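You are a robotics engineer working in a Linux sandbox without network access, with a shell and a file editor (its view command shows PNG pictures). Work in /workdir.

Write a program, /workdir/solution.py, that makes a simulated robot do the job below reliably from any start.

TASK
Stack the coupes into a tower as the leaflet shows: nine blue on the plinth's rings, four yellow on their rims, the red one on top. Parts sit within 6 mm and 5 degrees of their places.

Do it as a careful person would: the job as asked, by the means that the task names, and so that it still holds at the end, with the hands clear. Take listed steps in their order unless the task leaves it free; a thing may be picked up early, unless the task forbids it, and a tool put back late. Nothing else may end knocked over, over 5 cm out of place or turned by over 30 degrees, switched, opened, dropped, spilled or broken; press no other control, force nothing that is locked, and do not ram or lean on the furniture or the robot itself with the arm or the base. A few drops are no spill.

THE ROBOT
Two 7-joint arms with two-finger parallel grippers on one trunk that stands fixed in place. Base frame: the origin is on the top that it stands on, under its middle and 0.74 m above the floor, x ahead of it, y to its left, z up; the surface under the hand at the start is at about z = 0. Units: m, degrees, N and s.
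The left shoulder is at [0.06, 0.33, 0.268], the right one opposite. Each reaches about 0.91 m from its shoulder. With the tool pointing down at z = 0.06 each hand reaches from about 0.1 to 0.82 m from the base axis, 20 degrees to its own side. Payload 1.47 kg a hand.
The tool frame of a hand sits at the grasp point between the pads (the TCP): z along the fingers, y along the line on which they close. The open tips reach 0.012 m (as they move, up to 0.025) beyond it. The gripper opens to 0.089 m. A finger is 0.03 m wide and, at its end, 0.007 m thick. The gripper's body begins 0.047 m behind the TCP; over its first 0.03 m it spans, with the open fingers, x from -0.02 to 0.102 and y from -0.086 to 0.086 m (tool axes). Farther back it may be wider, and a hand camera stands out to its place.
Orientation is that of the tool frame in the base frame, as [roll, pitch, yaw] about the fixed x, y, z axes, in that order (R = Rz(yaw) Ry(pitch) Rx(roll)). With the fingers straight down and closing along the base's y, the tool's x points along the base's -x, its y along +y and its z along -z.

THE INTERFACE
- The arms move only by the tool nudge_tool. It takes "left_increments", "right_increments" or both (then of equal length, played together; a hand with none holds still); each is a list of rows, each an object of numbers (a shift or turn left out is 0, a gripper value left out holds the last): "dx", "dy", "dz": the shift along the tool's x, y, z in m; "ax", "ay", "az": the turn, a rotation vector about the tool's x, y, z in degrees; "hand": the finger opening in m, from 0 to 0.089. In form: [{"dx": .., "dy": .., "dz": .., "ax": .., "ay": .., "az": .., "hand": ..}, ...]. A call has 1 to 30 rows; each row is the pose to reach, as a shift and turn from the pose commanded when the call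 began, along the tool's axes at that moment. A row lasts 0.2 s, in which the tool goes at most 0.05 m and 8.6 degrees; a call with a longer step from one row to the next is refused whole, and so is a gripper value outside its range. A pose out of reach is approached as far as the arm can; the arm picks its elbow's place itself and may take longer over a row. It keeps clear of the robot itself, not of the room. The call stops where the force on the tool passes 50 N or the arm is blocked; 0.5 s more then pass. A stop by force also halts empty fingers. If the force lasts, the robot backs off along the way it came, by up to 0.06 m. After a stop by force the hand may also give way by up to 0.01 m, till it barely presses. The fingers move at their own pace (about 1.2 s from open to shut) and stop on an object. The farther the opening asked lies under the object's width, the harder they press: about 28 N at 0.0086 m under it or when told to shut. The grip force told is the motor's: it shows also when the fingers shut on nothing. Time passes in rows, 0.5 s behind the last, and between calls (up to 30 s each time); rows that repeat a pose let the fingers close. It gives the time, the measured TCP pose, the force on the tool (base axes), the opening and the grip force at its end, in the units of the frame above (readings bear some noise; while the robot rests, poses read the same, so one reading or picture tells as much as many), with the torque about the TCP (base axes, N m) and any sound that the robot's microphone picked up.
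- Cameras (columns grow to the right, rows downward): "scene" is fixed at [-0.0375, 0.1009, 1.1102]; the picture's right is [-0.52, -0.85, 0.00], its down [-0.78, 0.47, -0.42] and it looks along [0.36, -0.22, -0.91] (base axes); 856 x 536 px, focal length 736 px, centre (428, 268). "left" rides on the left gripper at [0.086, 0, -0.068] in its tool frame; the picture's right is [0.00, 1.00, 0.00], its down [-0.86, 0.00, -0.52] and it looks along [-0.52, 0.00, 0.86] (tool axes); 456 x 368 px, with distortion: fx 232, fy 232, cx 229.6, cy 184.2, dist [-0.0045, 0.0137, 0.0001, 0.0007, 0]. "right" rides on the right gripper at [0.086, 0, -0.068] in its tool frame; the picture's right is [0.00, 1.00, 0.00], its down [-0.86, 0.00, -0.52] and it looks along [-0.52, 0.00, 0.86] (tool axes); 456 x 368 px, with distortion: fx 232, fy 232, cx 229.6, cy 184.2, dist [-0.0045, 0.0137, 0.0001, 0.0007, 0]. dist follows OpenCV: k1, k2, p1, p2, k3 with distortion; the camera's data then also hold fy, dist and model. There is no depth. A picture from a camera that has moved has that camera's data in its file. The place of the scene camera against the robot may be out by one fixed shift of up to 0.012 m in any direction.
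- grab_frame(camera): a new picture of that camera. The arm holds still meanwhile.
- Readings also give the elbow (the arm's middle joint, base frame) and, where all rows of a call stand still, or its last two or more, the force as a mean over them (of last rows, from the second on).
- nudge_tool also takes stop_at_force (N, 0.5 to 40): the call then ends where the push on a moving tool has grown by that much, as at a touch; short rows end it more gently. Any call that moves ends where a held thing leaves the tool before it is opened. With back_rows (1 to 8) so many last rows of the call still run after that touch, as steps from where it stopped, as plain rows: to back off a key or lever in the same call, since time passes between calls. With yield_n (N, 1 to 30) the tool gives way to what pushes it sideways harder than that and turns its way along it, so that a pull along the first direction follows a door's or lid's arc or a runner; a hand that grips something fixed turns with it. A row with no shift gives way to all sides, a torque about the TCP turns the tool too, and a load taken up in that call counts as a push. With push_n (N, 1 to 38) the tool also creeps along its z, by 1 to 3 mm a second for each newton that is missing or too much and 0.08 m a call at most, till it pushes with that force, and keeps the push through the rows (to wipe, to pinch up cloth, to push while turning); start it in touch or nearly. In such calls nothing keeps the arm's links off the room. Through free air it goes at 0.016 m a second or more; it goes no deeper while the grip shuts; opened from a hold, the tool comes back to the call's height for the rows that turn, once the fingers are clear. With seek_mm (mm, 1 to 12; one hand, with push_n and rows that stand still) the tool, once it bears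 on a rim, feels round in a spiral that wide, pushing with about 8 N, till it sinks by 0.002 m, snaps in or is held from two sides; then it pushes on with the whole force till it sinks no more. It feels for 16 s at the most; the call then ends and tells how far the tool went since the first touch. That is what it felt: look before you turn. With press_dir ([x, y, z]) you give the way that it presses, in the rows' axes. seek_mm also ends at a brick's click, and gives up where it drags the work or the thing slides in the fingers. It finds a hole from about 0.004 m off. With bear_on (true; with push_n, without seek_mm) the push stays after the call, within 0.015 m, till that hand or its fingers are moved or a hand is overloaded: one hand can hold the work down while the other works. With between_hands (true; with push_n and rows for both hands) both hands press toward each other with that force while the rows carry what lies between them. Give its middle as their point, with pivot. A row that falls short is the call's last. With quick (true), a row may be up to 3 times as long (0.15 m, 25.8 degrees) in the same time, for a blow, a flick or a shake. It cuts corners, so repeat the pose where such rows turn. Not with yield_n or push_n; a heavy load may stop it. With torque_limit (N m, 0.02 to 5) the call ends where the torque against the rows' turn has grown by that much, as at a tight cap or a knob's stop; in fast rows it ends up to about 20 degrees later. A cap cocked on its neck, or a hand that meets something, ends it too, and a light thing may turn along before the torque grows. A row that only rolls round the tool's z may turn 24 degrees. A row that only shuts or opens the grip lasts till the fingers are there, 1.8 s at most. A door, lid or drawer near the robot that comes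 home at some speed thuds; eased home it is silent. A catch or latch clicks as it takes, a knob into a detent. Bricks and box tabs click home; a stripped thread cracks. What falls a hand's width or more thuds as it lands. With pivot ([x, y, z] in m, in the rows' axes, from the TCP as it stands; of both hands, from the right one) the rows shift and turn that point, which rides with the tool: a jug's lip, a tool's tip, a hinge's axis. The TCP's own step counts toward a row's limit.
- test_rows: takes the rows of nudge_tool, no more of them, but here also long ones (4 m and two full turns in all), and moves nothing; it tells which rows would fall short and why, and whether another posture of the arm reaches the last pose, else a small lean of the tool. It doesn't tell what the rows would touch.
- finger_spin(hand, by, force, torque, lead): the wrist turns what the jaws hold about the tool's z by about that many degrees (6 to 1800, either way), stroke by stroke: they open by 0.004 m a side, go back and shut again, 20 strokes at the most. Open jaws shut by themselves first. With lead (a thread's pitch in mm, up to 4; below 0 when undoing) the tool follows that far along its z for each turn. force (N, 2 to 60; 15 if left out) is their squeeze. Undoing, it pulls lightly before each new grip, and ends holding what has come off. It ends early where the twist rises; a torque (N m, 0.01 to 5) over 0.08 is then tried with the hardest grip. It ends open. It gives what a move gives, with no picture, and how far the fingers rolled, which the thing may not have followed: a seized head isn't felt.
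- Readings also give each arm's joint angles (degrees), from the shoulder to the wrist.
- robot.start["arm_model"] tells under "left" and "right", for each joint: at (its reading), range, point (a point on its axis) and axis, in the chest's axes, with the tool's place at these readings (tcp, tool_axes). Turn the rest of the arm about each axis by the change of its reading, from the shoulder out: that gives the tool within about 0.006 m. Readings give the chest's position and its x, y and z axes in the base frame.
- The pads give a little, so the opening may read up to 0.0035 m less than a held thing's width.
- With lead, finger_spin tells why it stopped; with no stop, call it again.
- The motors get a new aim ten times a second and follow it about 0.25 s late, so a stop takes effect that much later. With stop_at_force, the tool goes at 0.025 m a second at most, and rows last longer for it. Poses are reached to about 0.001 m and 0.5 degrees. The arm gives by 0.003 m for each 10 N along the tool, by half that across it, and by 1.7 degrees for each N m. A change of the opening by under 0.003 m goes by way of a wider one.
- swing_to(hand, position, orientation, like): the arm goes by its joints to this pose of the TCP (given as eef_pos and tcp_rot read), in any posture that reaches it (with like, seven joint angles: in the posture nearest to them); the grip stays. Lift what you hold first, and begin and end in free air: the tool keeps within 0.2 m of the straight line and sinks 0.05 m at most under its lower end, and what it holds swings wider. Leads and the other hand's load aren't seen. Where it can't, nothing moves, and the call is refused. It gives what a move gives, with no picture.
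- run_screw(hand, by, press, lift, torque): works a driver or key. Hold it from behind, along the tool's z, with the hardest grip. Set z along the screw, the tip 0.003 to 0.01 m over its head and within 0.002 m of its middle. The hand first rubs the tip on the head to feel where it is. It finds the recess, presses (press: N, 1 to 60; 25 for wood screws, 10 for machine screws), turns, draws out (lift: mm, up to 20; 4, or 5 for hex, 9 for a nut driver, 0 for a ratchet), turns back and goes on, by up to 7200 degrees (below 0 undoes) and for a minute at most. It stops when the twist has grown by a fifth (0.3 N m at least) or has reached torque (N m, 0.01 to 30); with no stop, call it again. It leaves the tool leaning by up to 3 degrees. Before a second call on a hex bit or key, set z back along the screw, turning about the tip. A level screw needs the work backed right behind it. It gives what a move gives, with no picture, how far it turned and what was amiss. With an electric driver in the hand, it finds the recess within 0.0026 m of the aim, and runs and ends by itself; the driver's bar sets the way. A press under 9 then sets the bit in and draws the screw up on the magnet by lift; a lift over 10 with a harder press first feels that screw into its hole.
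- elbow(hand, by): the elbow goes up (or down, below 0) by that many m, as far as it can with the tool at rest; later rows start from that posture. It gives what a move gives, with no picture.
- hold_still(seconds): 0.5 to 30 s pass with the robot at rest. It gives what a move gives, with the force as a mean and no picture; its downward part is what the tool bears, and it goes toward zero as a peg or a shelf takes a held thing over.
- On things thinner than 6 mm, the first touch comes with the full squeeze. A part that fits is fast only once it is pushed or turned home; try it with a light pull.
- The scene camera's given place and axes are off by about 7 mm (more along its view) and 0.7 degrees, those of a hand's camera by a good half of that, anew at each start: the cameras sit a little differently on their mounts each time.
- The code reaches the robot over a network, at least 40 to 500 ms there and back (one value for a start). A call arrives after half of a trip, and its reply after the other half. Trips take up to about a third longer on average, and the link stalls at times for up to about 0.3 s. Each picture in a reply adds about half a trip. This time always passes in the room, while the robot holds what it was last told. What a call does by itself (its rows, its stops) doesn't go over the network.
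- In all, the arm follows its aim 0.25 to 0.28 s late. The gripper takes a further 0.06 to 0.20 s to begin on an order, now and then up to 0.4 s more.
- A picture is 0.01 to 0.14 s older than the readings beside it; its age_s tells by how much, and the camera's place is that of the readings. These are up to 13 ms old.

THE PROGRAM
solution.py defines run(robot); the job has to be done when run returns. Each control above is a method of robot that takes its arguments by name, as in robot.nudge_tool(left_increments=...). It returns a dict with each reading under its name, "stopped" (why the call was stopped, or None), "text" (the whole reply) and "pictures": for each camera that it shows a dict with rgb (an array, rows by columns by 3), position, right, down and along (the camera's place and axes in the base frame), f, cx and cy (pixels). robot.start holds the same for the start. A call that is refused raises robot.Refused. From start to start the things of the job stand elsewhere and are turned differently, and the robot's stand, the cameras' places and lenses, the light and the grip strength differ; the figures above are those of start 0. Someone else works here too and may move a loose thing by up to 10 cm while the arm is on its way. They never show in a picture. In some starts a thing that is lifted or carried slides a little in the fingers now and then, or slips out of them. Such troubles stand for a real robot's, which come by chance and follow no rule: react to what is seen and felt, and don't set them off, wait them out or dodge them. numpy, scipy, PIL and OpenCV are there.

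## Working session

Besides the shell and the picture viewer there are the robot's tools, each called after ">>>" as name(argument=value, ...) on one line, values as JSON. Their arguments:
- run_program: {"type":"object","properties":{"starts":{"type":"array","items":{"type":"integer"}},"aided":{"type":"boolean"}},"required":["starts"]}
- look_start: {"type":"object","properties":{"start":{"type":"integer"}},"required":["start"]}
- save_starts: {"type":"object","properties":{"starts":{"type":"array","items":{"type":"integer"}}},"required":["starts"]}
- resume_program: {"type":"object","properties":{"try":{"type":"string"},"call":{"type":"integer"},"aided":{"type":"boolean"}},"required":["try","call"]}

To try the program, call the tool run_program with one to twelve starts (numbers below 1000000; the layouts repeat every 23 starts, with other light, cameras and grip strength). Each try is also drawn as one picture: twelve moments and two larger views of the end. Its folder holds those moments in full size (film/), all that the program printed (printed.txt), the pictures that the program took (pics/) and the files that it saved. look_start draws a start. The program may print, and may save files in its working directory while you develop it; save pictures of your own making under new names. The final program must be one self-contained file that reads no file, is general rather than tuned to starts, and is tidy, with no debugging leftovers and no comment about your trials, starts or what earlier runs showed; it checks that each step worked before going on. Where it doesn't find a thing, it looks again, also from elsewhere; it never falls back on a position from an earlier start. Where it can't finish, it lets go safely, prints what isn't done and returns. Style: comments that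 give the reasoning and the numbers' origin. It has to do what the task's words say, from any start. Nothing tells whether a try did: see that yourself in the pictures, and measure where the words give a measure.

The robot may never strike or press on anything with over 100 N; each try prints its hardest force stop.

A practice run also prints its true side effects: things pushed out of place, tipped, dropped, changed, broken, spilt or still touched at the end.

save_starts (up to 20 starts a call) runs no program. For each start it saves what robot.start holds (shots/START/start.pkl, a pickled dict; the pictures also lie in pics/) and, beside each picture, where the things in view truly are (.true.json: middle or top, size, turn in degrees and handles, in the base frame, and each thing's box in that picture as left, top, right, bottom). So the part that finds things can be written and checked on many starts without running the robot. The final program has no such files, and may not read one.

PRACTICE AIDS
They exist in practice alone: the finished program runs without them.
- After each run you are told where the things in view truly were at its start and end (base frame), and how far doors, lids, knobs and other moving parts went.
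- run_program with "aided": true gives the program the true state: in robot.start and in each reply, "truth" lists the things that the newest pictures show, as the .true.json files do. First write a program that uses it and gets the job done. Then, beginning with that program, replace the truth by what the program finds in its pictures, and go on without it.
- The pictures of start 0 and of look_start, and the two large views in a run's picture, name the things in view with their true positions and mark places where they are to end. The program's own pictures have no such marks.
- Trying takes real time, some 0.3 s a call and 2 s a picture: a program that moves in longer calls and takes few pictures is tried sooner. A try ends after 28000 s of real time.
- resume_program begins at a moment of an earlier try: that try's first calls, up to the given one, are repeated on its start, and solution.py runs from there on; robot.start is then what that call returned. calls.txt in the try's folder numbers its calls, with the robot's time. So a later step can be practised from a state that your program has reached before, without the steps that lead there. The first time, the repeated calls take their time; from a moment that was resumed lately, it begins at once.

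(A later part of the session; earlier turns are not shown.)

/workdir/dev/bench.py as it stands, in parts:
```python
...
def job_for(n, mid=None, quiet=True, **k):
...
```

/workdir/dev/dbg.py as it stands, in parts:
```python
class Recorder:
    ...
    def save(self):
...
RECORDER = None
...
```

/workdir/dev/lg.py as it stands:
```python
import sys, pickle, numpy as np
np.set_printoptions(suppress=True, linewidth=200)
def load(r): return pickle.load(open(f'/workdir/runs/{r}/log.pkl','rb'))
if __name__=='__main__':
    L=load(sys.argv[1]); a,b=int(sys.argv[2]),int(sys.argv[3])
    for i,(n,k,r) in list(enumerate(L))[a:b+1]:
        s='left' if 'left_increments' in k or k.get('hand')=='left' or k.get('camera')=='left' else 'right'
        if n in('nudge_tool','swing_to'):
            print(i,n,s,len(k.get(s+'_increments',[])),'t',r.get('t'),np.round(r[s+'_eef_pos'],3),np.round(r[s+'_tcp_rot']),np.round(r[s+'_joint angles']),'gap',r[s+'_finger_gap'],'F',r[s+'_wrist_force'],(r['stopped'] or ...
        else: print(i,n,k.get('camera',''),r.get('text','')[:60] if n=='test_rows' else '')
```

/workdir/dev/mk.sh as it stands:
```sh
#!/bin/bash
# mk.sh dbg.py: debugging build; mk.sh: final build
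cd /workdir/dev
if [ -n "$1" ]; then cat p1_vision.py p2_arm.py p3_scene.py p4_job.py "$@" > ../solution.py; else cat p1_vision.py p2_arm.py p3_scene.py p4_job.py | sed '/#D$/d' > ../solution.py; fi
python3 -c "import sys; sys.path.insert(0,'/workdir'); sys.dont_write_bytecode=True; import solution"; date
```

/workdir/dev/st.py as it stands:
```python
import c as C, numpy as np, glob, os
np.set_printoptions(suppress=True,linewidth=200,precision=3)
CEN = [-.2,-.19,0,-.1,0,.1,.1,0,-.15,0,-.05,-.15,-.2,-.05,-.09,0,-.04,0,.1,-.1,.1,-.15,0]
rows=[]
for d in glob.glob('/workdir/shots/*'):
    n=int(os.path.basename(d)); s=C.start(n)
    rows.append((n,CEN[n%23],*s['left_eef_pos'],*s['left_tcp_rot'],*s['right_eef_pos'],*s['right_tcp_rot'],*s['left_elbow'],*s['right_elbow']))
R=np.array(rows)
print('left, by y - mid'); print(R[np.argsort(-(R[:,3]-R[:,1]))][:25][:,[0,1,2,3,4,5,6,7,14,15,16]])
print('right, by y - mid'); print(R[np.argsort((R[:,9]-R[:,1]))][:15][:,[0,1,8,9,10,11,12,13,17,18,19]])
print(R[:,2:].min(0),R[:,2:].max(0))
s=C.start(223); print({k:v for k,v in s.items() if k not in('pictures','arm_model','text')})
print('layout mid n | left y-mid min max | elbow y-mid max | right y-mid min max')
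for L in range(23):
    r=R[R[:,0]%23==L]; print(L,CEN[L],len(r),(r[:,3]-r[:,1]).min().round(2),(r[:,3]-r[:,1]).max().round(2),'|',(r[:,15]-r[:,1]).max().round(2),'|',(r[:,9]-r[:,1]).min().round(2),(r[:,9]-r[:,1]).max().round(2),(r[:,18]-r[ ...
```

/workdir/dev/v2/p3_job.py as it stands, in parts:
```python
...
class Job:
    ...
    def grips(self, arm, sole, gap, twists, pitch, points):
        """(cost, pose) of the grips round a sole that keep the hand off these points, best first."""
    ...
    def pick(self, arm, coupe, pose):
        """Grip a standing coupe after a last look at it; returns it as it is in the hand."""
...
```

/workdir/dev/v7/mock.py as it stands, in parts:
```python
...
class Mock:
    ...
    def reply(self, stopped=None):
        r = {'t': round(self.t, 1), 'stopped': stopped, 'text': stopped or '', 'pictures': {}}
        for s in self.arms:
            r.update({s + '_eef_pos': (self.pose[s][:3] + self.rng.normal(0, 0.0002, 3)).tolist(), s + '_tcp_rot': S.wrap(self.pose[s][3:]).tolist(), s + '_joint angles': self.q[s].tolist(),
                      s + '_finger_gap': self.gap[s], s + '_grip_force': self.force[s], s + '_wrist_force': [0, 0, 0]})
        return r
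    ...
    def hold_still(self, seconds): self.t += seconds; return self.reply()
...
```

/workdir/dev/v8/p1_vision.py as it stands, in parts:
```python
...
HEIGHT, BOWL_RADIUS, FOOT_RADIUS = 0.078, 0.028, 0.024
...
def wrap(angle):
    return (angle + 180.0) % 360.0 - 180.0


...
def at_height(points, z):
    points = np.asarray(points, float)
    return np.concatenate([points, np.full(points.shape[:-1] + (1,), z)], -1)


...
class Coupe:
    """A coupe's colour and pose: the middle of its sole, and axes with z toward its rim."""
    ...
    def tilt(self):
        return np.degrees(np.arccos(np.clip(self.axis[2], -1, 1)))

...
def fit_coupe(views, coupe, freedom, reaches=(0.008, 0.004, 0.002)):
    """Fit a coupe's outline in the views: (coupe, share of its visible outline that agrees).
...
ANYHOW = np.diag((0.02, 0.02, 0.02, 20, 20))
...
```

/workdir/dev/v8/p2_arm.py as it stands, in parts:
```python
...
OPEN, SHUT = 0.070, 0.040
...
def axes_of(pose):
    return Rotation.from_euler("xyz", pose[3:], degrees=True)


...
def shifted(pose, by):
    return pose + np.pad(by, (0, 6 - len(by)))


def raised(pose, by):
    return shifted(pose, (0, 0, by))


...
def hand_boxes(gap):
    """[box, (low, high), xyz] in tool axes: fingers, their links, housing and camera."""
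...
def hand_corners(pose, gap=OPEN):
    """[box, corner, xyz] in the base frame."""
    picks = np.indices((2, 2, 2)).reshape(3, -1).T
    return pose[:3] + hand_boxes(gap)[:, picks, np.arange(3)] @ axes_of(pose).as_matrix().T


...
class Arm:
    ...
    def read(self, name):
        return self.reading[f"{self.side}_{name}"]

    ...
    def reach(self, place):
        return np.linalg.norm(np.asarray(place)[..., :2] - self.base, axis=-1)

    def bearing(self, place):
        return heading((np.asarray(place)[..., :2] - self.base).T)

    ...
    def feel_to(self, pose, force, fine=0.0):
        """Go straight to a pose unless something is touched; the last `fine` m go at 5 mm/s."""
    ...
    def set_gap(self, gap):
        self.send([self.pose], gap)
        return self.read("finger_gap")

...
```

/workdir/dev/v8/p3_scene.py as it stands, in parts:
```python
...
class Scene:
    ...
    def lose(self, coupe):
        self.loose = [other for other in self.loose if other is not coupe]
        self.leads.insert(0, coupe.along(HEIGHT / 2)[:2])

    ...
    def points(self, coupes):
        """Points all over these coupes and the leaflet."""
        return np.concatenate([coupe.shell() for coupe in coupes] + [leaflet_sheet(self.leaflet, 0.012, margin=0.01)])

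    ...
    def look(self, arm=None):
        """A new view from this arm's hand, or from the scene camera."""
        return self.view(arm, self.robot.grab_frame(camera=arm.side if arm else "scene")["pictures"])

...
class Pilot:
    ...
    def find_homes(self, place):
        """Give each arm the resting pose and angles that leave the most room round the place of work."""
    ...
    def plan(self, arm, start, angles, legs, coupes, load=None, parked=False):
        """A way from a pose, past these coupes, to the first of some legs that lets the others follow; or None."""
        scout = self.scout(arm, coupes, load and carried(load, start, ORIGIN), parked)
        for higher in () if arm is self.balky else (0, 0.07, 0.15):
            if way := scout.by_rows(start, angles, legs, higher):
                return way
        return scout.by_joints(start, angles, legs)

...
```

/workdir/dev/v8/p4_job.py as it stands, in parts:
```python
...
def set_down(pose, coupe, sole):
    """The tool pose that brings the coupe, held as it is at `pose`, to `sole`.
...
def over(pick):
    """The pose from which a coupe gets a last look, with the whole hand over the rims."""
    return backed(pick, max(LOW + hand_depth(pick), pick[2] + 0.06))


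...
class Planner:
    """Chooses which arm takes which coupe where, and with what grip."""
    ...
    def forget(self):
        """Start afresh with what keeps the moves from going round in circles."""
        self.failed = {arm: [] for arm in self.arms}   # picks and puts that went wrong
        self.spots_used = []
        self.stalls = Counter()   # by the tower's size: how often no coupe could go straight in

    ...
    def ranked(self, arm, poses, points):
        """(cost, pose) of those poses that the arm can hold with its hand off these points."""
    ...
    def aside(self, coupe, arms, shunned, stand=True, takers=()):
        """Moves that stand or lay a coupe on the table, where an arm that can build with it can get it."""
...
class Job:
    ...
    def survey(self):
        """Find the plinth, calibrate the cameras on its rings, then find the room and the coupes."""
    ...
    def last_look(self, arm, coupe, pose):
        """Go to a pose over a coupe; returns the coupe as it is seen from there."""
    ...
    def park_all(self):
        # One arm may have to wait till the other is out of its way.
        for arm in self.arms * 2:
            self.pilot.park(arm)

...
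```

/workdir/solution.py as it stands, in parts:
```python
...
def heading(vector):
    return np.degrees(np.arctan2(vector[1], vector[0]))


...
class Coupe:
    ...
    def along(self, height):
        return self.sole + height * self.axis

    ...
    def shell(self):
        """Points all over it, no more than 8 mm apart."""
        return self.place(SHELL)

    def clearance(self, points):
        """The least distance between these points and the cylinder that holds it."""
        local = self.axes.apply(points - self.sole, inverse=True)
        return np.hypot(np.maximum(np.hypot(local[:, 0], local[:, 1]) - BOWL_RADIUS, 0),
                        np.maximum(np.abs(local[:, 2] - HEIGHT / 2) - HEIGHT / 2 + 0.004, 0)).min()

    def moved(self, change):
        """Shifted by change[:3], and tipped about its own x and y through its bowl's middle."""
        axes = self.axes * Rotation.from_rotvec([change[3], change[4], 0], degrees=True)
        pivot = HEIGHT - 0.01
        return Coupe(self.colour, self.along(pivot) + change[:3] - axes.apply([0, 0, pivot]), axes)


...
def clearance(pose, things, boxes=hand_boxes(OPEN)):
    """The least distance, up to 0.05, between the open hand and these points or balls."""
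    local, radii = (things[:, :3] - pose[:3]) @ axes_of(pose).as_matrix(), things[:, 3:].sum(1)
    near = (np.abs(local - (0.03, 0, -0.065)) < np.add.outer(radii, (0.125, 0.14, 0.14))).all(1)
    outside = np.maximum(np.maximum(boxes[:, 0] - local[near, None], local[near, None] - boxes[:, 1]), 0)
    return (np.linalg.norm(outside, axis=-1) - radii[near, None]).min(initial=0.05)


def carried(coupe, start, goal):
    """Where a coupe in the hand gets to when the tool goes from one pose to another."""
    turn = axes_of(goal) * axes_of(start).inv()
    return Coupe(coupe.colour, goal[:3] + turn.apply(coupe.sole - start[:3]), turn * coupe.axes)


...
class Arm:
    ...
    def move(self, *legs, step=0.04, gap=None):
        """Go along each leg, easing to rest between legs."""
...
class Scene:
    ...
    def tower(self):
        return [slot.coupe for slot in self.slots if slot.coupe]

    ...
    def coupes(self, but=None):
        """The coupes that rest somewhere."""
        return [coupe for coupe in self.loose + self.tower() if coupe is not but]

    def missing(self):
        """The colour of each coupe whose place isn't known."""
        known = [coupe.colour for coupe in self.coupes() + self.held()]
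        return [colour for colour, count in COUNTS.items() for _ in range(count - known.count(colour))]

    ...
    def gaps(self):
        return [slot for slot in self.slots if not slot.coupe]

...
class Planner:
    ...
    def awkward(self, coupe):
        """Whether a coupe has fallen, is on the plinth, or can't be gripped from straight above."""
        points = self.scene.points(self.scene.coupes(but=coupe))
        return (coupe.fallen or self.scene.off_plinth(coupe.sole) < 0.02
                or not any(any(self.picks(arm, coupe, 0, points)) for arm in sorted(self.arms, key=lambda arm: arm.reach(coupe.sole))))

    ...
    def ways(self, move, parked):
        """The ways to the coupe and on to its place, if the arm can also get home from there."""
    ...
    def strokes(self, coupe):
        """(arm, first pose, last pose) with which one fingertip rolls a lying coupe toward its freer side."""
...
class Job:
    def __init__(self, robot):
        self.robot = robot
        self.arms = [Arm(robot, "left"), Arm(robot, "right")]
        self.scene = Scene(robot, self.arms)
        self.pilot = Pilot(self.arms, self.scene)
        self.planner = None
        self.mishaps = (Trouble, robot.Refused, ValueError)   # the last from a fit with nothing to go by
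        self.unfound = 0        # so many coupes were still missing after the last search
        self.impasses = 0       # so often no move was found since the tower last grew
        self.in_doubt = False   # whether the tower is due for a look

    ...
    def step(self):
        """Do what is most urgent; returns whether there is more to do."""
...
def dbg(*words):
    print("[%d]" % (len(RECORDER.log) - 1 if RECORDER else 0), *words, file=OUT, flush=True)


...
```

```bash
cd /workdir/dev; cat > tele.py <<'EOF'
"""Planner-only fuzz: moves teleport.  tele.py SEED... ; env K = latest carry that slips"""
import sys, os, time, io, contextlib, numpy as np, bench as B
S=B.S; S.OUT=None
def case(seed):
    r=np.random.default_rng(seed); n=int(r.integers(23)); K=int(os.environ.get('K',14))
    first=int(r.integers(1,K+1)); slips={first}|({first+int(r.integers(1,4))} if r.random()<0.4 else set())
    j,m=B.job_for(n,quiet=not os.environ.get('V'),seed=seed,jitter=int(r.random()<0.3)); sc=j.scene; P=j.planner
    sc.leaflet[0]+=r.uniform(-0.005,0.02)
    sc.loose=list(m.coupes); st=dict(c=0,at=[],moves=[]); t0=time.time(); ways=P.ways
    def quick(move,parked):
        return True if not st['at'] and move.slot and move.pick[4]==0 else ways(move,parked)
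    P.ways=quick
    def rehome():
        for a in j.arms:
            pose,q=j.pilot.homes[a]; m.pose[a.side]=pose.copy(); m.q[a.side]=q.copy(); j.pilot.at_home.add(a)
        for a in j.arms: a.reading=m.reply(); a.pose=m.pose[a.side].copy()
    def put(old,new):
        m.coupes.remove(old); m.coupes.append(new); sc.loose=[c for c in sc.loose if c is not old]
    def carry_out(mv):
        st['c']+=1; k=mv.coupe; new=S.carried(k,mv.pick,mv.put); put(k,new)
        if st['c'] in slips:
            slips.discard(st['c']); new.sole=k.sole+(mv.sole-k.sole)*max(r.uniform(-0.4,1),0); m.lay(new); sc.loose.append(new)
            st['at'].append((st['c'],new.along(0.039)[:2].round(3).tolist(),round(S.heading(new.axis)))); st['moves'].append('SLIP'); return
        if mv.slot: new.axes=S.Rotation.identity(); new.sole=mv.sole; mv.slot.coupe=new; j.impasses=0
        else:
            if mv.sole[2]!=S.BOWL_RADIUS: new.axes=S.Rotation.identity(); new.sole=mv.sole.copy()
            else: new.axes=S.Rotation.from_euler('yz',[86.7,S.heading(new.axis)],degrees=True); new.sole[2]=0.024
            sc.loose.append(new); P.spots_used.append(mv.sole)
        if st['at']: st['moves'].append('T' if mv.slot else 'lay' if new.lying else 'up' if k.fallen else 'aside')
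        S.dbg('MOVE',mv.arm.side,k.colour,k.sole.round(3),round(k.tilt),mv.pick[3:].round(),'->',mv.sole.round(3),mv.slot)
    def roll_out(k):
        for arm,a,b in S.islice(P.strokes(k),1):
            new=k.moved((*((b-a)[:2]*0.5),0,0,0)); others=np.vstack([c.shell() for c in m.coupes if c is not k])
            if new.clearance(others)>0: put(k,new); sc.loose.append(new)
            st['moves'].append('roll'); return True
        return False
    def search(): sc.loose=[c for c in m.coupes if c not in sc.tower()]
    j.carry_out,j.roll_out,j.search,j.park_all=carry_out,roll_out,search,rehome
    j.inspect=lambda: setattr(j,'in_doubt',False)
    ok=False
    for _ in range(60):
        if not j.step(): ok=not sc.gaps(); break
        if st['at'] and not slips and not sc.missing() and not any(P.awkward(c) for c in sc.loose) and st['moves'][-2:]==['T','T']: ok=True; break
        if time.time()-t0>500: break
    print('RESULT',seed,'L%d'%n,'OK ' if ok else 'BAD',len(st['moves']),st['at'],' '.join(st['moves']),[c.along(0.039)[:2].round(3).tolist()+[round(S.heading(c.axis))] for c in m.coupes if c.fallen],'cpu',round(time.time()-t0),flush=True)
for s in sys.argv[1:]: case(int(s))
EOF
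cat > tele.sh <<'EOF'
#!/bin/bash
tag=$1; shift; mkdir -p /tmp/mock/$tag; cd /workdir/dev; cp ../solution.py /tmp/mock/$tag/solution.py
printf '%s\n' "$@" | SOL=/tmp/mock/$tag xargs -P 2 -n 4 sh -c 'python3 -u tele.py "$@" 2>&1 | grep -A12 -E "RESULT|Traceback" >> /tmp/mock/'$tag'/all.txt' _
EOF
chmod +x tele.sh; rm -rf /tmp/mock/t0; (K=4 nohup ./tele.sh t0 $(seq 1 80) >/dev/null 2>&1 &); sleep 120; cat /tmp/mock/t0/all.txt
```

```text
RESULT 5 L15 OK  4 [(4, [0.247, 0.147], -178)] SLIP up T T [] cpu 4
RESULT 6 L10 OK  13 [(3, [0.292, 0.23], 175), (6, [0.15, 0.456], -168)] SLIP T T SLIP aside lay up lay aside lay up T T [] cpu 30
RESULT 7 L21 OK  7 [(3, [0.229, -0.472], -89)] SLIP T lay T up T T [] cpu 10
RESULT 8 L16 OK  9 [(2, [0.303, -0.207], 171)] SLIP T T aside aside lay up T T [] cpu 19
RESULT 9 L9 OK  6 [(4, [0.342, 0.039], -7), (5, [0.399, -0.188], -119)] SLIP SLIP aside up T T [] cpu 5
RESULT 10 L17 BAD 13 [(4, [0.041, -0.104], 148), (7, [0.187, -0.161], 5)] SLIP aside aside SLIP T T T T lay up T T T [[0.041, -0.104, 148]] cpu 16
RESULT 11 L3 OK  4 [(1, [0.247, -0.49], 11)] SLIP up T T [] cpu 2
RESULT 12 L14 BAD 14 [(2, [0.042, 0.12], -52)] SLIP T T T T T T T T T T T T T [[0.042, 0.12, -52]] cpu 15
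```

>>> save_starts(starts=[1008,1031,1054,1077,1100,1123,1146,1169,1192,1215,1238,1261,1284,1307,1006,1029,1052,1075,1098,1121])

```text
shots/1008: start.pkl, pics/000_scene.true.json, pics/000_right.true.json, pics/000_left.true.json
shots/1031: start.pkl, pics/000_scene.true.json, pics/000_right.true.json, pics/000_left.true.json
shots/1054: start.pkl, pics/000_scene.true.json, pics/000_right.true.json, pics/000_left.true.json
shots/1077: start.pkl, pics/000_scene.true.json, pics/000_right.true.json, pics/000_left.true.json
shots/1100: start.pkl, pics/000_scene.true.json, pics/000_right.true.json, pics/000_left.true.json
shots/1123: start.pkl, pics/000_scene.true.json, pics/000_right.true.json, pics/000_left.true.json
shots/1146: start.pkl, pics/000_scene.true.json, pics/000_right.true.json, pics/000_left.true.json
shots/1169: start.pkl, pics/000_scene.true.json, pics/000_right.true.json, pics/000_left.true.json
shots/1192: start.pkl, pics/000_scene.true.json, pics/000_right.true.json, pics/000_left.true.json
shots/1215: start.pkl, pics/000_scene.true.json, pics/000_right.true.json, pics/000_left.true.json
shots/1238: start.pkl, pics/000_scene.true.json, pics/000_right.true.json, pics/000_left.true.json
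shots/1261: start.pkl, pics/000_scene.true.json, pics/000_right.true.json, pics/000_left.true.json
shots/1284: start.pkl, pics/000_scene.true.json, pics/000_right.true.json, pics/000_left.true.json
shots/1307: start.pkl, pics/000_scene.true.json, pics/000_right.true.json, pics/000_left.true.json
shots/1006: start.pkl, pics/000_scene.true.json, pics/000_right.true.json, pics/000_left.true.json
shots/1029: start.pkl, pics/000_scene.true.json, pics/000_right.true.json, pics/000_left.true.json
shots/1052: start.pkl, pics/000_scene.true.json, pics/000_right.true.json, pics/000_left.true.json
shots/1075: start.pkl, pics/000_scene.true.json, pics/000_right.true.json, pics/000_left.true.json
shots/1098: start.pkl, pics/000_scene.true.json, pics/000_right.true.json, pics/000_left.true.json
shots/1121: start.pkl, pics/000_scene.true.json, pics/000_right.true.json, pics/000_left.true.json
```

```bash
cd /workdir/dev; python3 st.py | head -6; grep -c OK /tmp/mock/t0/all.txt; grep -v " OK " /tmp/mock/t0/all.txt | cut -c1-250
cat > cov2.py <<'EOF'
"""Re-try the failing cov cases with extra grips.  cov2.py LAYOUT VARIANT"""
import sys, re, time, numpy as np, bench as B
S=B.S
from scipy.spatial.transform import Rotation as Rot
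n=int(sys.argv[1]); var=sys.argv[2]
j,m=B.job_for(n); sc=j.scene
def home(place):
    j.pilot.find_homes(place)
    for a in j.arms:
        pose,q=j.pilot.homes[a]; m.pose[a.side]=pose.copy(); m.q[a.side]=q.copy(); j.pilot.at_home.add(a)
    for a in j.arms: a.reading=m.reply(); a.pose=m.pose[a.side].copy()
out=0.012
if var=='narrow':
    out=-0.0015; S.clearance.__defaults__=(S.hand_boxes(0.024),); S.hand_corners.__defaults__=(0.024,)
def picks(self,arm,coupe,pitch,points):
    if not coupe.lying: return old(self,arm,coupe,pitch,points)
    poses=[]
    for t in S.wrap(S.heading(coupe.axis)+np.add.outer((0,15,-15),(90,270)).ravel()-arm.bearing(coupe.sole)):
        p=np.array([*coupe.along(-out),180,pitch,arm.bearing(coupe.sole)+t]); poses.append(S.shifted(p,S.axes_of(p).apply((0,0,-0.033))))
    return self.ranked(arm,poses,points)
old=S.Planner.picks; S.Planner.picks=picks
def what(k):
    mv=next((mv for mv in j.planner.aside(k,j.arms,[],False) if j.planner.ways(mv,parked=True)),None)
    return mv and '%s %d'%(mv.arm.side[0],mv.pick[4])
for l in open(f'/tmp/cov_{n}.txt'):
    if not re.search(r'\] -?\d+ \| (None|roll)',l): continue
    x,y,h=map(float,re.search(r'\[(.*), (.*)\] (-?\d+)',l).groups()); p=np.array([x,y])
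    if x<-0.03: continue
    k=S.Coupe('blue',(0,0,0),Rot.from_euler('yz',[86.7,h],degrees=True)); k.sole=np.append(p,0.024)-0.039*k.axis*(1,1,0)
    sc.loose=[k]; t=time.time(); j.planner.forget(); a=what(k); b=None
    if not a: home(k.along(0.039)); b=what(k); home(sc.plinth)
    print(var,l.strip()[5:-6],'=>',a,'|',b,'%.0fs'%(time.time()-t),flush=True)
EOF
(for v in wide narrow; do for n in 0 4; do SOL=/tmp/dbgb python3 cov2.py $n $v; done; done > /tmp/cov2.txt 2>&1 &) ; sleep 420; cat /tmp/cov2.txt
```

```text
left, by y - mid
[[ 223.      -0.04     0.171    0.602    0.271  180.       0.     180.      -0.052    0.236    0.53 ]
 [1051.      -0.04     0.171    0.602    0.267  180.       0.     180.      -0.018    0.222    0.533]
 [ 305.       0.1      0.429    0.499    0.278 -180.       0.     180.       0.054    0.293    0.565]
 [ 327.       0.1      0.436    0.494    0.252  180.       0.    -180.       0.059    0.306    0.567]
 [1212.      -0.04     0.467    0.339    0.27   180.       0.    -180.       0.062    0.472    0.53 ]
53
RESULT 10 L17 BAD 13 [(4, [0.041, -0.104], 148), (7, [0.187, -0.161], 5)] SLIP aside aside SLIP T T T T lay up T T T [[0.041, -0.104, 148]] cpu 16
RESULT 12 L14 BAD 14 [(2, [0.042, 0.12], -52)] SLIP T T T T T T T T T T T T T [[0.042, 0.12, -52]] cpu 15
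RESULT 33 L20 BAD 10 [(2, [0.051, -0.162], 115)] SLIP T T T T T T T T aside [[0.051, -0.162, 115]] cpu 6
wide 0 [0.076, -0.22] -35 | None | Non => r 20 | None 1s
wide 0 [0.001, -0.143] 90 | roll | None => r 20 | None 2s
wide 0 [0.093, 0.007] 91 | None | None => r 0 | None 0s
wide 0 [-0.016, 0.192] 66 | None | Non => l 20 | None 1s
wide 0 [0.014, 0.161] -104 | None | Non => None | None 24s
wide 0 [-0.027, -0.178] -78 | None | lay l 0 => r 0 | None 1s
wide 0 [0.048, 0.085] -43 | None | Non => None | None 33s
wide 0 [0.056, 0.175] 38 | None | None => l 20 | None 1s
wide 0 [0.026, 0.17] -90 | None | Non => None | None 49s
wide 0 [0.194, 0.263] -172 | None | None => l 20 | None 1s
wide 0 [0.02, -0.13] 117 | None | lay l  => r 20 | None 0s
wide 0 [0.004, 0.167] -80 | None | Non => None | l -32 52s
wide 0 [0.001, -0.088] 16 | None | Non => None | None 10s
wide 0 [0.068, -0.226] 168 | None | Non => r 32 | None 0s
wide 0 [0.082, 0.18] 51 | None | None => l 20 | None 0s
wide 0 [0.051, -0.104] 78 | None | Non => r 20 | None 1s
wide 0 [0.064, 0.112] -61 | None | Non => l 20 | None 2s
wide 0 [-0.007, -0.257] -153 | None | None => None | l 20 19s
wide 0 [0.103, -0.002] -106 | None | Non => l 0 | None 0s
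wide 0 [0.073, 0.048] 113 | None | Non => l 0 | None 0s
wide 4 [0.018, -0.121] 113 | roll | Non => r 20 | None 0s
wide 4 [0.057, -0.188] -55 | None | None => r 20 | None 0s
wide 4 [0.001, 0.231] 65 | None | None => l 32 | None 3s
wide 4 [-0.03, -0.277] 73 | None | Non => r 32 | None 7s
wide 4 [-0.012, -0.193] -70 | None | None => r 20 | None 3s
wide 4 [-0.006, 0.143] -115 | roll | Non => l 32 | None 0s
wide 4 [0.049, 0.094] -102 | None | lay r 2 => l 20 | None 0s
wide 4 [-0.021, -0.189] 101 | None | lay l  => r 32 | None 1s
wide 4 [0.001, -0.167] 110 | None | None => None | None 15s
wide 4 [0.014, 0.25] -36 | None | Non => l 32 | None 1s
wide 4 [0.111, 0.204] -119 | None | lay r -20 => l 32 | None 0s
wide 4 [0.063, -0.228] -17 | None | Non => r 20 | None 0s
wide 4 [-0.007, 0.253] -34 | None | Non => l 32 | None 3s
wide 4 [0.036, -0.127] 69 | None | lay l  => r 20 | None 1s
wide 4 [0.051, 0.205] 69 | None | Non => l 20 | None 1s
wide 4 [0.003, -0.145] 95 | None | None => r 20 | None 2s
wide 4 [0.148, -0.242] 158 | None | Non => r 20 | None 0s
wide 4 [-0.027, 0.12] 90 | None | None => None | None 7s
wide 4 [-0.011, 0.259] 124 | None | Non => l 20 | None 2s
wide 4 [0.015, -0.12] 35 | None | None => None | l 0 2s
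wide 4 [-0.027, -0.133] -53 | None | None => r 20 | None 4s
wide 4 [0.051, 0.125] 66 | roll | None => None | None 2s
wide 4 [-0.022, 0.25] 52 | None | None => l 32 | None 1s
wide 4 [-0.02, 0.11] -50 | None | Non => l 0 | None 2s
narrow 0 [0.076, -0.22] -35 | None | Non => r 20 | None 0s
narrow 0 [0.001, -0.143] 90 | roll | None => r 20 | None 2s
narrow 0 [0.093, 0.007] 91 | None | None => r 0 | None 0s
narrow 0 [-0.016, 0.192] 66 | None | Non => l 20 | None 1s
narrow 0 [0.014, 0.161] -104 | None | Non => l 32 | None 0s
narrow 0 [-0.027, -0.178] -78 | None | lay l 0 => r 0 | None 1s
narrow 0 [0.048, 0.085] -43 | None | Non => None | None 19s
narrow 0 [0.056, 0.175] 38 | None | None => l 20 | None 0s
narrow 0 [0.026, 0.17] -90 | None | Non => None | l 44 33s
narrow 0 [0.194, 0.263] -172 | None | None => l 20 | None 0s
narrow 0 [0.02, -0.13] 117 | None | lay l  => r 20 | None 0s
narrow 0 [0.004, 0.167] -80 | None | Non => l 32 | None 23s
narrow 0 [0.001, -0.088] 16 | None | Non => None | None 9s
narrow 0 [0.068, -0.226] 168 | None | Non => r 32 | None 0s
narrow 0 [0.082, 0.18] 51 | None | None => l 20 | None 0s
narrow 0 [0.051, -0.104] 78 | None | Non => r 20 | None 1s
narrow 0 [0.064, 0.112] -61 | None | Non => l 20 | None 1s
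narrow 0 [-0.007, -0.257] -153 | None | None => None | l 20 23s
narrow 0 [0.103, -0.002] -106 | None | Non => l 0 | None 0s
narrow 0 [0.073, 0.048] 113 | None | Non => l 0 | None 0s
narrow 4 [0.018, -0.121] 113 | roll | Non => r 20 | None 0s
narrow 4 [0.057, -0.188] -55 | None | None => r 20 | None 0s
narrow 4 [0.001, 0.231] 65 | None | None => l 32 | None 1s
narrow 4 [-0.03, -0.277] 73 | None | Non => r 32 | None 12s
narrow 4 [-0.012, -0.193] -70 | None | None => r 20 | None 1s
narrow 4 [-0.006, 0.143] -115 | roll | Non => l 20 | None 0s
narrow 4 [0.049, 0.094] -102 | None | lay r 2 => l 20 | None 0s
narrow 4 [-0.021, -0.189] 101 | None | lay l  => r 32 | None 8s
narrow 4 [0.001, -0.167] 110 | None | None => r 32 | None 0s
narrow 4 [0.014, 0.25] -36 | None | Non => l 32 | None 1s
narrow 4 [0.111, 0.204] -119 | None | lay r -20 => l 32 | None 1s
narrow 4 [0.063, -0.228] -17 | None | Non => r 20 | None 0s
narrow 4 [-0.007, 0.253] -34 | None | Non => l 32 | None 3s
narrow 4 [0.036, -0.127] 69 | None | lay l  => r 20 | None 1s
narrow 4 [0.051, 0.205] 69 | None | Non => l 20 | None 0s
narrow 4 [0.003, -0.145] 95 | None | None => r 20 | None 1s
narrow 4 [0.148, -0.242] 158 | None | Non => r 20 | None 0s
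```

```bash
cd /workdir/dev; tail -8 /tmp/cov2.txt; grep -c " OK " /tmp/mock/t0/all.txt; grep -v " OK " /tmp/mock/t0/all.txt | cut -c1-250; pgrep -af "tele.py|cov" | head; cat pr3.py; cat ed.py
```

```text
narrow 4 [0.148, -0.242] 158 | None | Non => r 20 | None 0s
narrow 4 [-0.027, 0.12] 90 | None | None => None | None 92s
narrow 4 [-0.011, 0.259] 124 | None | Non => l 32 | None 6s
narrow 4 [0.015, -0.12] 35 | None | None => None | l 0 2s
narrow 4 [-0.027, -0.133] -53 | None | None => r 20 | None 3s
narrow 4 [0.051, 0.125] 66 | roll | None => l 32 | None 0s
narrow 4 [-0.022, 0.25] 52 | None | None => l 32 | None 1s
narrow 4 [-0.02, 0.11] -50 | None | Non => l 0 | None 0s
75
RESULT 10 L17 BAD 13 [(4, [0.041, -0.104], 148), (7, [0.187, -0.161], 5)] SLIP aside aside SLIP T T T T lay up T T T [[0.041, -0.104, 148]] cpu 16
RESULT 12 L14 BAD 14 [(2, [0.042, 0.12], -52)] SLIP T T T T T T T T T T T T T [[0.042, 0.12, -52]] cpu 15
RESULT 33 L20 BAD 10 [(2, [0.051, -0.162], 115)] SLIP T T T T T T T T aside [[0.051, -0.162, 115]] cpu 6
RESULT 78 L16 BAD 11 [(2, [0.05, -0.16], -54)] SLIP T T T T T T T aside T aside [[0.05, -0.16, -54]] cpu 74
RESULT 80 L20 BAD 12 [(3, [0.159, -0.292], 159), (6, [0.271, -0.153], 13)] SLIP aside T SLIP up T T T T T T aside [[0.159, -0.292, 159]] cpu 6
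import pickle,numpy as np,sys,types
sys.path.insert(0,'/workdir'); import solution as S
from pr1 import P,D
from pr2 import P2,D2
from scipy.optimize import least_squares
from scipy.spatial.transform import Rotation as Rot
np.set_printoptions(precision=3,suppress=True,linewidth=200)
# node position along chain, side axis joint, inward, radius
B=np.array([(0.15,1,0,.065),(0.45,1,0,.065),(0.75,1,0,.06),(1,1,0,.06),
 (1,1,.08,.063),(1.22,1,.08,.06),(1.42,1,.06,.06),
 (1.65,3,.015,.06),(1.9,3,.03,.06),(3,3,.03,.06),
 (3,3,-.065,.06),(4.05,3,-.065,.06),(4.25,3,-.06,.06),
 (4.05,3,0,.055),(4.28,3,0,.055),(4.47,3,0,.055),
 (4.7,5,-.05,.045),(5,5,-.045,.055),(5,5,.005,.055),(6,5,0,.055),(6.6,5,0,.055)])
def balls(arm,q,B=B):
    p,ax,tool=arm.skeleton(q)
    bend=p[4]+ax[4]*((p[3]-p[4])@ax[4]); top=p[6]+ax[6]*((p[5]-p[6])@ax[6])
    nodes=np.array([p[0]*(1,1,0),p[1],p[2],p[3],bend,p[4],top,p[6]])
    c=np.stack([np.interp(B[:,0],np.arange(8),col) for col in nodes.T],1)
    return c-arm.outward*B[:,2:3]*ax[B[:,1].astype(int)]
def data():
    out=[]
    for DD,PP in((D,P),(D2,P2)):
        for probe,tgt in(('left','right'),('right','left')):
            arm=S.Arm(types.SimpleNamespace(start=DD['start']),tgt); q=np.array(DD['rd'][tgt+'_joint angles'])
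            pts=[tip+d*((r[0]-2)*st-r[2]) for s,tip,d,st,r in PP if s==probe and abs(d[1])>.8 and r and r[0]>2 and 'other' in r[1]]
            ds=[d for s,tip,d,st,r in PP if s==probe and abs(d[1])>.8 and r and r[0]>2 and 'other' in r[1]]
            if pts: out.append((arm,q,np.array(pts),ds[0]))
    return out
def res(B):
    R=[]
    for arm,q,pts,d in data_:
        c=balls(arm,q,B); e=np.cross(d,(0,0,1)); rel=pts[:,None]-c
        loc=np.stack([rel@d,np.maximum(abs(rel@e)-.007,0),np.maximum(abs(rel[...,2])-.015,0)],-1)
        dist=np.linalg.norm(loc,axis=-1)-B[:,3]; R.append(np.c_[dist.min(1),dist.argmin(1),pts])
    return np.vstack(R)
if __name__=='__main__':
    data_=data(); R=res(B)
    for i in range(len(B)):
        r=R[R[:,1]==i,0]
        if len(r): print(i,B[i],len(r),np.percentile(r*1000,[5,50,90,100]).round())
    def f(x):
        Bx=B.copy(); Bx[:,[0,2,3]]+=x.reshape(-1,3); r=res(Bx)[:,0]*1000
        return np.r_[np.where(r>0,r,0.5*r),(x.reshape(-1,3)/(0.03,0.004,0.002)).ravel()]
    x=least_squares(f,np.zeros(len(B)*3),loss='soft_l1',f_scale=3).x; Bx=B.copy(); Bx[:,[0,2,3]]+=x.reshape(-1,3); R=res(Bx)
    for i in range(len(B)):
        r=R[R[:,1]==i,0]
        if len(r): print(i,Bx[i],len(r),np.percentile(r*1000,[5,50,90,100]).round())
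def edit(path, *pairs):
    s = open(path).read()
    for old, new in zip(pairs[::2], pairs[1::2]):
        assert s.count(old) == 1, (s.count(old), old)
        s = s.replace(old, new)
    open(path, 'w').write(s)
```

```bash
cd /workdir/dev; python3 - <<'EOF'
s=open('cov2.py').read()
s=s.replace("def picks(self","""if var=='mid':
    out=-0.0015; plan=j.pilot.plan
    j.pilot.plan=lambda arm,start,angles,legs,coupes,load=None,parked=False: plan(arm,start,angles,legs,[c for c in coupes if c is not sc.loose[0]],load,parked)
def picks(self""",1)
open('cov2.py','w').write(s)
EOF
(for n in 0 4; do SOL=/tmp/dbgb python3 cov2.py $n mid; done > /tmp/cov3.txt 2>&1 &)
cat > probe_pinch.py <<'EOF'


def run(robot):
    global RECORDER, OUT
    OUT = open("dbg.txt", "w"); RECORDER = Recorder(robot)
    try:
        j = Job(RECORDER); j.survey(); sc, P = j.scene, j.planner
        if sc.missing(): j.search()
        ks = sorted(sc.loose, key=lambda c: abs(min(a.reach(c.sole) for a in j.arms) - 0.4))
        move = next(m for k in ks for m in P.aside(k, j.arms, [], stand=False) if P.ways(m, parked=True))
        j.carry_out(move); arm = move.arm
        arm.set_gap(0.0); print("empty", arm.read("finger_gap"), arm.read("grip_force")); robot.hold_still(seconds=1); arm.set_gap(0.0); print("empty", arm.read("finger_gap"), arm.read("grip_force")); arm.set_gap(OPEN)
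        for pitch, back, skew in ((0, 0.033, 0), (32, 0.033, 0), (-44, 0.031, 0), (20, 0.035, 15)):
            j.search(); k = next(c for c in sc.loose if c.lying); pts = sc.points(sc.coupes(but=k))
            def pinch(k, yaw):
                p = np.array([*k.along(0.0015), 180, pitch, yaw]); return shifted(p, axes_of(p).apply((0, 0, -back)))
            b = arm.bearing(k.sole)
            opts = sorted(P.ranked(arm, [pinch(k, b + wrap(heading(k.axis) + t + skew - b)) for t in (90, 270)], pts), key=lambda o: o[0])
            if not opts: print("no pose", pitch); continue
            pick = opts[0][1]
            seen = j.last_look(arm, k, over(pick)); pick = pinch(seen, pick[5] + wrap(heading(seen.axis) - heading(k.axis)))
            print("seen", seen.along(0.039).round(4), heading(seen.axis).round(1), seen.tilt.round(1), "truth", [(t["centre"]) for t in RECORDER.log[-1][2].get("truth", []) if np.linalg.norm(np.subtract(t["centre"], seen.along(0.039))) < 0.03])
            arm.set_gap(0.024); sc.lose(seen)
            print("pitch", pitch, "touch", arm.feel_to(pick, force=4)); sc.look(arm)
            arm.set_gap(0.0); print("  shut", arm.read("finger_gap"), arm.read("grip_force"), arm.read("wrist_force")); sc.look(arm)
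            up = raised(pick, 0.1); arm.move(up); print("  up", arm.read("finger_gap"), arm.read("grip_force"), arm.read("wrist_force"), arm.reading["text"][-200:])
            held = carried(seen, pick, up); v = sc.look(arm); c, share = fit_coupe([v], held, ANYHOW / 5); print("  held", share, ((c.sole - held.sole) * 1000).round(1), c.tilt, heading(c.axis) - heading(held.axis))
            goal = set_down(up, held, at_height(seen.sole[:2], BOWL_RADIUS))
            arm.move(raised(goal, 0.06)); print("  turned", arm.read("finger_gap"), arm.read("grip_force")); sc.look(arm); sc.look()
            print("  down", arm.feel_to(raised(goal, 0.005), force=3) or arm.feel_to(raised(goal, -0.008), force=2, fine=0.013), (arm.pose - goal).round(4))
            arm.set_gap(0.024); arm.move(raised(arm.pose, 0.06), step=0.025); arm.set_gap(OPEN)
        j.park_all()
    finally:
        RECORDER.save()
EOF
./mk.sh dbg.py probe_pinch.py
```

```text
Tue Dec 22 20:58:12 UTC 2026
```

>>> run_program(starts=[2,9], aided=true)

```text
start 2: the program crashed; ended at 195 s after 126 calls; force stops 0; side effects: none; picture: runs/033_start2/film.png
truly, at the start (base frame, m): slate plinth middle [0.255, 0.024, 0.006], turned -177.0 degrees; blue coupe middle [0.315, 0.438, 0.039], turned -3.0 degrees; blue coupe middle [0.259, -0.152, 0.039], turned -43.0 degrees; blue coupe middle [0.302, -0.318, 0.039], turned 38.0 degrees; blue coupe middle [0.447, -0.034, 0.039], turned -83.0 degrees; blue coupe middle [0.292, 0.223, 0.039], turned 158.0 degrees; blue coupe middle [0.581, -0.286, 0.039], turned -97.0 degrees; blue coupe middle [0.186, -0.246, 0.039], turned -166.0 degrees; yellow coupe middle [0.433, 0.222, 0.039], turned -156.0 degrees; yellow coupe middle [0.095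, -0.173, 0.039], turned -34.0 degrees; yellow coupe middle [0.507, 0.323, 0.039], turned 33.0 degrees; yellow coupe middle [0.41, -0.184, 0.039], turned -111.0 degrees; red coupe middle [0.401, 0.417, 0.039], turned 120.0 degrees; leaflet middle [0.625, 0.051, 0.133], turned -90.0 degrees
truly, at the end (base frame, m): slate plinth middle [0.255, 0.024, 0.006], turned -177.0 degrees; blue coupe middle [0.315, 0.438, 0.039], turned -3.0 degrees; blue coupe middle [0.259, -0.152, 0.039], turned -43.0 degrees; blue coupe middle [0.302, -0.318, 0.039], turned 38.0 degrees; blue coupe middle [0.447, -0.034, 0.039], turned -83.0 degrees; blue coupe middle [0.292, 0.223, 0.039], turned 158.0 degrees; blue coupe middle [0.581, -0.286, 0.039], turned -97.0 degrees; blue coupe middle [0.069, 0.209, 0.039], turned 37.0 degrees; blue coupe middle [0.186, -0.246, 0.039], turned -166.0 degrees; yellow coupe middle [0.387, -0.495, 0.027], turned 178.0 degrees; yellow coupe middle [0.095, -0.173, 0.039], turned -34.0 degrees; yellow coupe middle [0.507, 0.323, 0.039], turned 33.0 degrees; yellow coupe middle [0.41, -0.184, 0.039], turned -111.0 degrees; red coupe middle [0.401, 0.417, 0.039], turned 120.0 degrees
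empty 0.0 22.9
empty 0.0 22.3
seen [ 0.3985 -0.4075  0.0255] 72.4 87.1 truth [[0.399, -0.408, 0.027]]
pitch 0 touch False
  shut 0.004 25.2 [0.3, 0.0, 2.2]
  up 0.0038 25.0 [0.2, -0.2, 0.2] ht_elbow: [0.0016, -0.3808, 0.5585]
right joints allow a turn about the tool's z of: [180.0, -220.0]
chest position: [0.0, -0.0, 0.2681]
chest axes: [[1.0, 0.0, 0.0], [0.0, 1.0, 0.0], [0.0, 0.0, 1.0]]
  held 0.8809523809523809 [-0.8  2.  -1.1] 89.91049679197107 -1.3053497478786227
  turned 0.0038 25.5
  down True [ 0.0006 -0.0002 -0.0008 -0.2    -0.2     0.0823]
seen [ 0.3972 -0.4073  0.0253] 73.5 87.2 truth [[0.399, -0.408, 0.027]]
pitch 32 touch False
  shut 0.004 25.4 [0.3, -0.2, 3.4]
  up 0.004 25.1 [0.4, 0.4, -0.3] ht_elbow: [0.1601, -0.3645, 0.5446]
right joints allow a turn about the tool's z of: [180.0, -170.0]
chest position: [0.0, -0.0, 0.2681]
chest axes: [[1.0, 0.0, 0.0], [0.0, 1.0, 0.0], [0.0, 0.0, 1.0]]
  held 0.8571428571428571 [-0.9 -0.9  1.1] 90.2637899749612 -0.9943894576595227
  turned 0.004 25.0
  down True [ 0.0015 -0.0003  0.0014  0.0902 -0.2376 -0.0036]
no pose -44
seen [ 0.399  -0.4079  0.025 ] 72.8 87.0 truth [[0.401, -0.408, 0.027]]
pitch 20 touch False
  shut 0.0039 25.1 [-1.3, 2.0, 2.3]
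  up 0.0 6.6 [-0.3, 1.2, -1.1] ight_elbow: [0.108, -0.347, 0.5605]
right joints allow a turn about the tool's z of: [180.0, -160.0]
chest position: [0.0, -0.0, 0.2681]
chest axes: [[1.0, 0.0, 0.0], [0.0, 1.0, 0.0], [0.0, 0.0, 1.0]]
  held 0.0 [0. 0. 0.] 86.9725743315819 0.0
Traceback (most recent call last):
  File "solution.py", line 2174, in run
    arm.move(raised(goal, 0.06)); print("  turned", arm.read("finger_gap"), arm.read("grip_force")); sc.look(arm); sc.look()
    ~~~~~~~~^^^^^^^^^^^^^^^^^^^^
  File "solution.py", line 891, in move
    raise Trouble(f"the {self.side} arm stopped: {stopped}")
<run_path>.Trouble: the right arm stopped: stopped in row 1 (right hand): the held thing left the tool; the commanded pose is now the measured one

start 9: the program crashed; ended at 226 s after 117 calls; force stops 0; side effects: none; picture: runs/033_start9/film.png
truly, at the start (base frame, m): slate plinth middle [0.295, 0.0, 0.006], turned -90.0 degrees; blue coupe middle [0.228, 0.168, 0.039], turned -94.0 degrees; blue coupe middle [0.46, -0.031, 0.039], turned -175.0 degrees; blue coupe middle [0.369, -0.393, 0.039], turned 92.0 degrees; blue coupe middle [0.239, 0.257, 0.039], turned 128.0 degrees; blue coupe middle [0.491, -0.327, 0.039], turned 135.0 degrees; blue coupe middle [0.286, 0.43, 0.039], turned -150.0 degrees; blue coupe middle [0.157, -0.423, 0.039], turned -26.0 degrees; blue coupe middle [0.426, 0.194, 0.039], turned -73.0 degrees; blue coupe middle [0.209, -0.297, 0.039], turned 64.0 degrees; yellow coupe middle [0.106, 0.214, 0.039], turned -147.0 degrees; yellow coupe middle [0.347, -0.23, 0.039], turned -21.0 degrees; yellow coupe middle [0.317, 0.162, 0.039], turned 35.0 degrees; yellow coupe middle [0.137, -0.043, 0.039], turned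 81.0 degrees; red coupe middle [0.396, 0.338, 0.039], turned 82.0 degrees; leaflet middle [0.614, -0.005, 0.133], turned -89.0 degrees
truly, at the end (base frame, m): slate plinth middle [0.295, 0.0, 0.006], turned -90.0 degrees; blue coupe middle [0.228, 0.168, 0.039], turned -94.0 degrees; blue coupe middle [0.46, -0.031, 0.039], turned -175.0 degrees; blue coupe middle [0.369, -0.393, 0.039], turned 92.0 degrees; blue coupe middle [0.239, 0.257, 0.039], turned 128.0 degrees; blue coupe middle [0.491, -0.327, 0.039], turned 135.0 degrees; blue coupe middle [0.286, 0.43, 0.039], turned -150.0 degrees; blue coupe middle [0.157, -0.423, 0.039], turned -26.0 degrees; blue coupe middle [0.426, 0.194, 0.039], turned -73.0 degrees; blue coupe middle [0.209, -0.297, 0.039], turned 64.0 degrees; yellow coupe middle [0.106, 0.214, 0.039], turned -147.0 degrees; yellow coupe middle [0.347, -0.23, 0.039], turned -21.0 degrees; yellow coupe middle [0.317, 0.162, 0.039], turned 35.0 degrees; yellow coupe middle [0.137, -0.043, 0.039], turned 81.0 degrees; red coupe middle [0.417, 0.43, 0.027], turned 153.0 degrees
empty 0.0002 18.9
empty 0.0002 19.9
seen [0.4184 0.4296 0.0263] -117.1 87.5 truth [[0.418, 0.43, 0.027]]
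pitch 0 touch False
  shut 0.004 25.8 [-0.6, -1.5, 3.4]
  up 0.0037 25.3 [-0.7, -0.8, -0.8] elbow: [-0.0834, -0.3757, 0.5287]
left joints allow a turn about the tool's z of: [170.0, -220.0]
chest position: [-0.0002, 0.0, 0.2679]
chest axes: [[1.0, 0.0, 0.0], [0.0, 1.0, 0.0], [0.0, 0.0, 1.0]]
  held 0.8928571428571429 [-1.8  0.  -1.4] 91.17048891222456 0.9884562274545345
  turned 0.0037 25.0
  down True [ 0.0002 -0.001   0.0005  0.      0.1    -0.098 ]
seen [0.4145 0.432  0.0263] -119.2 87.3 truth [[0.414, 0.431, 0.027]]
pitch 32 touch False
  shut 0.004 24.8 [-0.6, -0.2, 2.7]
  up 0.0037 25.1 [-0.2, -0.4, -1.3] elbow: [-0.0816, -0.3733, 0.5261]
left joints allow a turn about the tool's z of: [150.0, -210.0]
chest position: [-0.0002, 0.0, 0.2679]
chest axes: [[1.0, 0.0, 0.0], [0.0, 1.0, 0.0], [0.0, 0.0, 1.0]]
  held 0.6145833333333334 [-0.5  0.7 -0.5] 91.47730009330644 -0.11714311196058702
  turned 0.0037 25.5
  down True [-0.0009 -0.0009  0.0023 -0.2148  0.1585 -0.0426]
Traceback (most recent call last):
  File "solution.py", line 2166, in run
    seen = j.last_look(arm, k, over(pick)); pick = pinch(seen, pick[5] + wrap(heading(seen.axis) - heading(k.axis)))
  File "solution.py", line 1847, in last_look
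    raise Trouble(f"the {arm.side} hand has no way to the {coupe.colour} coupe")
<run_path>.Trouble: the left hand has no way to the red coupe
```

```bash
cd /workdir/dev; grep -c "=> [lr]" /tmp/cov3.txt; grep -c . /tmp/cov3.txt; grep "=> None" /tmp/cov3.txt; grep -c "^wide.*=> [lr]" /tmp/cov2.txt;  grep -c "^narrow.*=> [lr]" /tmp/cov2.txt; python3 lg.py 033_start2 118 126 | cut -c1-220
```

```text
38
44
mid 0 [0.048, 0.085] -43 | None | Non => None | None 32s
mid 0 [0.026, 0.17] -90 | None | Non => None | None 45s
mid 0 [0.001, -0.088] 16 | None | Non => None | None 8s
mid 0 [-0.007, -0.257] -153 | None | None => None | l 20 26s
mid 4 [-0.027, 0.12] 90 | None | None => None | None 80s
mid 4 [0.015, -0.12] 35 | None | None => None | l 0 2s
34
38
118 nudge_tool right 1 t 185.9 [ 0.432 -0.445  0.14 ] [180.  20.  -3.] [-12.   7.  -3. 122.  -4.  71. -10.] gap 0.0239 F [-0.5, -0.2, 0.8] 
119 nudge_tool right 20 t 190.5 [ 0.399 -0.444  0.054] [180.  20.  -2.] [-12.  11.  -4. 134.  -5.  55. -10.] gap 0.0239 F [0.1, -0.6, -0.7] 
120 grab_frame right 
121 nudge_tool right 1 t 192.1 [ 0.4   -0.444  0.056] [-180.   20.   -2.] [-12.  11.  -4. 133.  -5.  56. -11.] gap 0.0039 F [-1.3, 2.0, 2.3] 
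122 grab_frame right 
123 nudge_tool right 5 t 193.9 [ 0.4   -0.445  0.156] [180.  20.  -2.] [-12.  -1.  -4. 128.  -5.  72. -11.] gap 0.0 F [-0.3, 1.2, -1.1] 
124 grab_frame right 
125 nudge_tool right 5 t 194.9 [ 0.4   -0.445  0.156] [180.  20.  -2.] [-12.  -1.  -4. 128.  -5.  72. -11.] gap 0.0 F [-0.4, 0.4, 0.3] stopped in row 1 (right hand): the held thing left the tool; the comma
```

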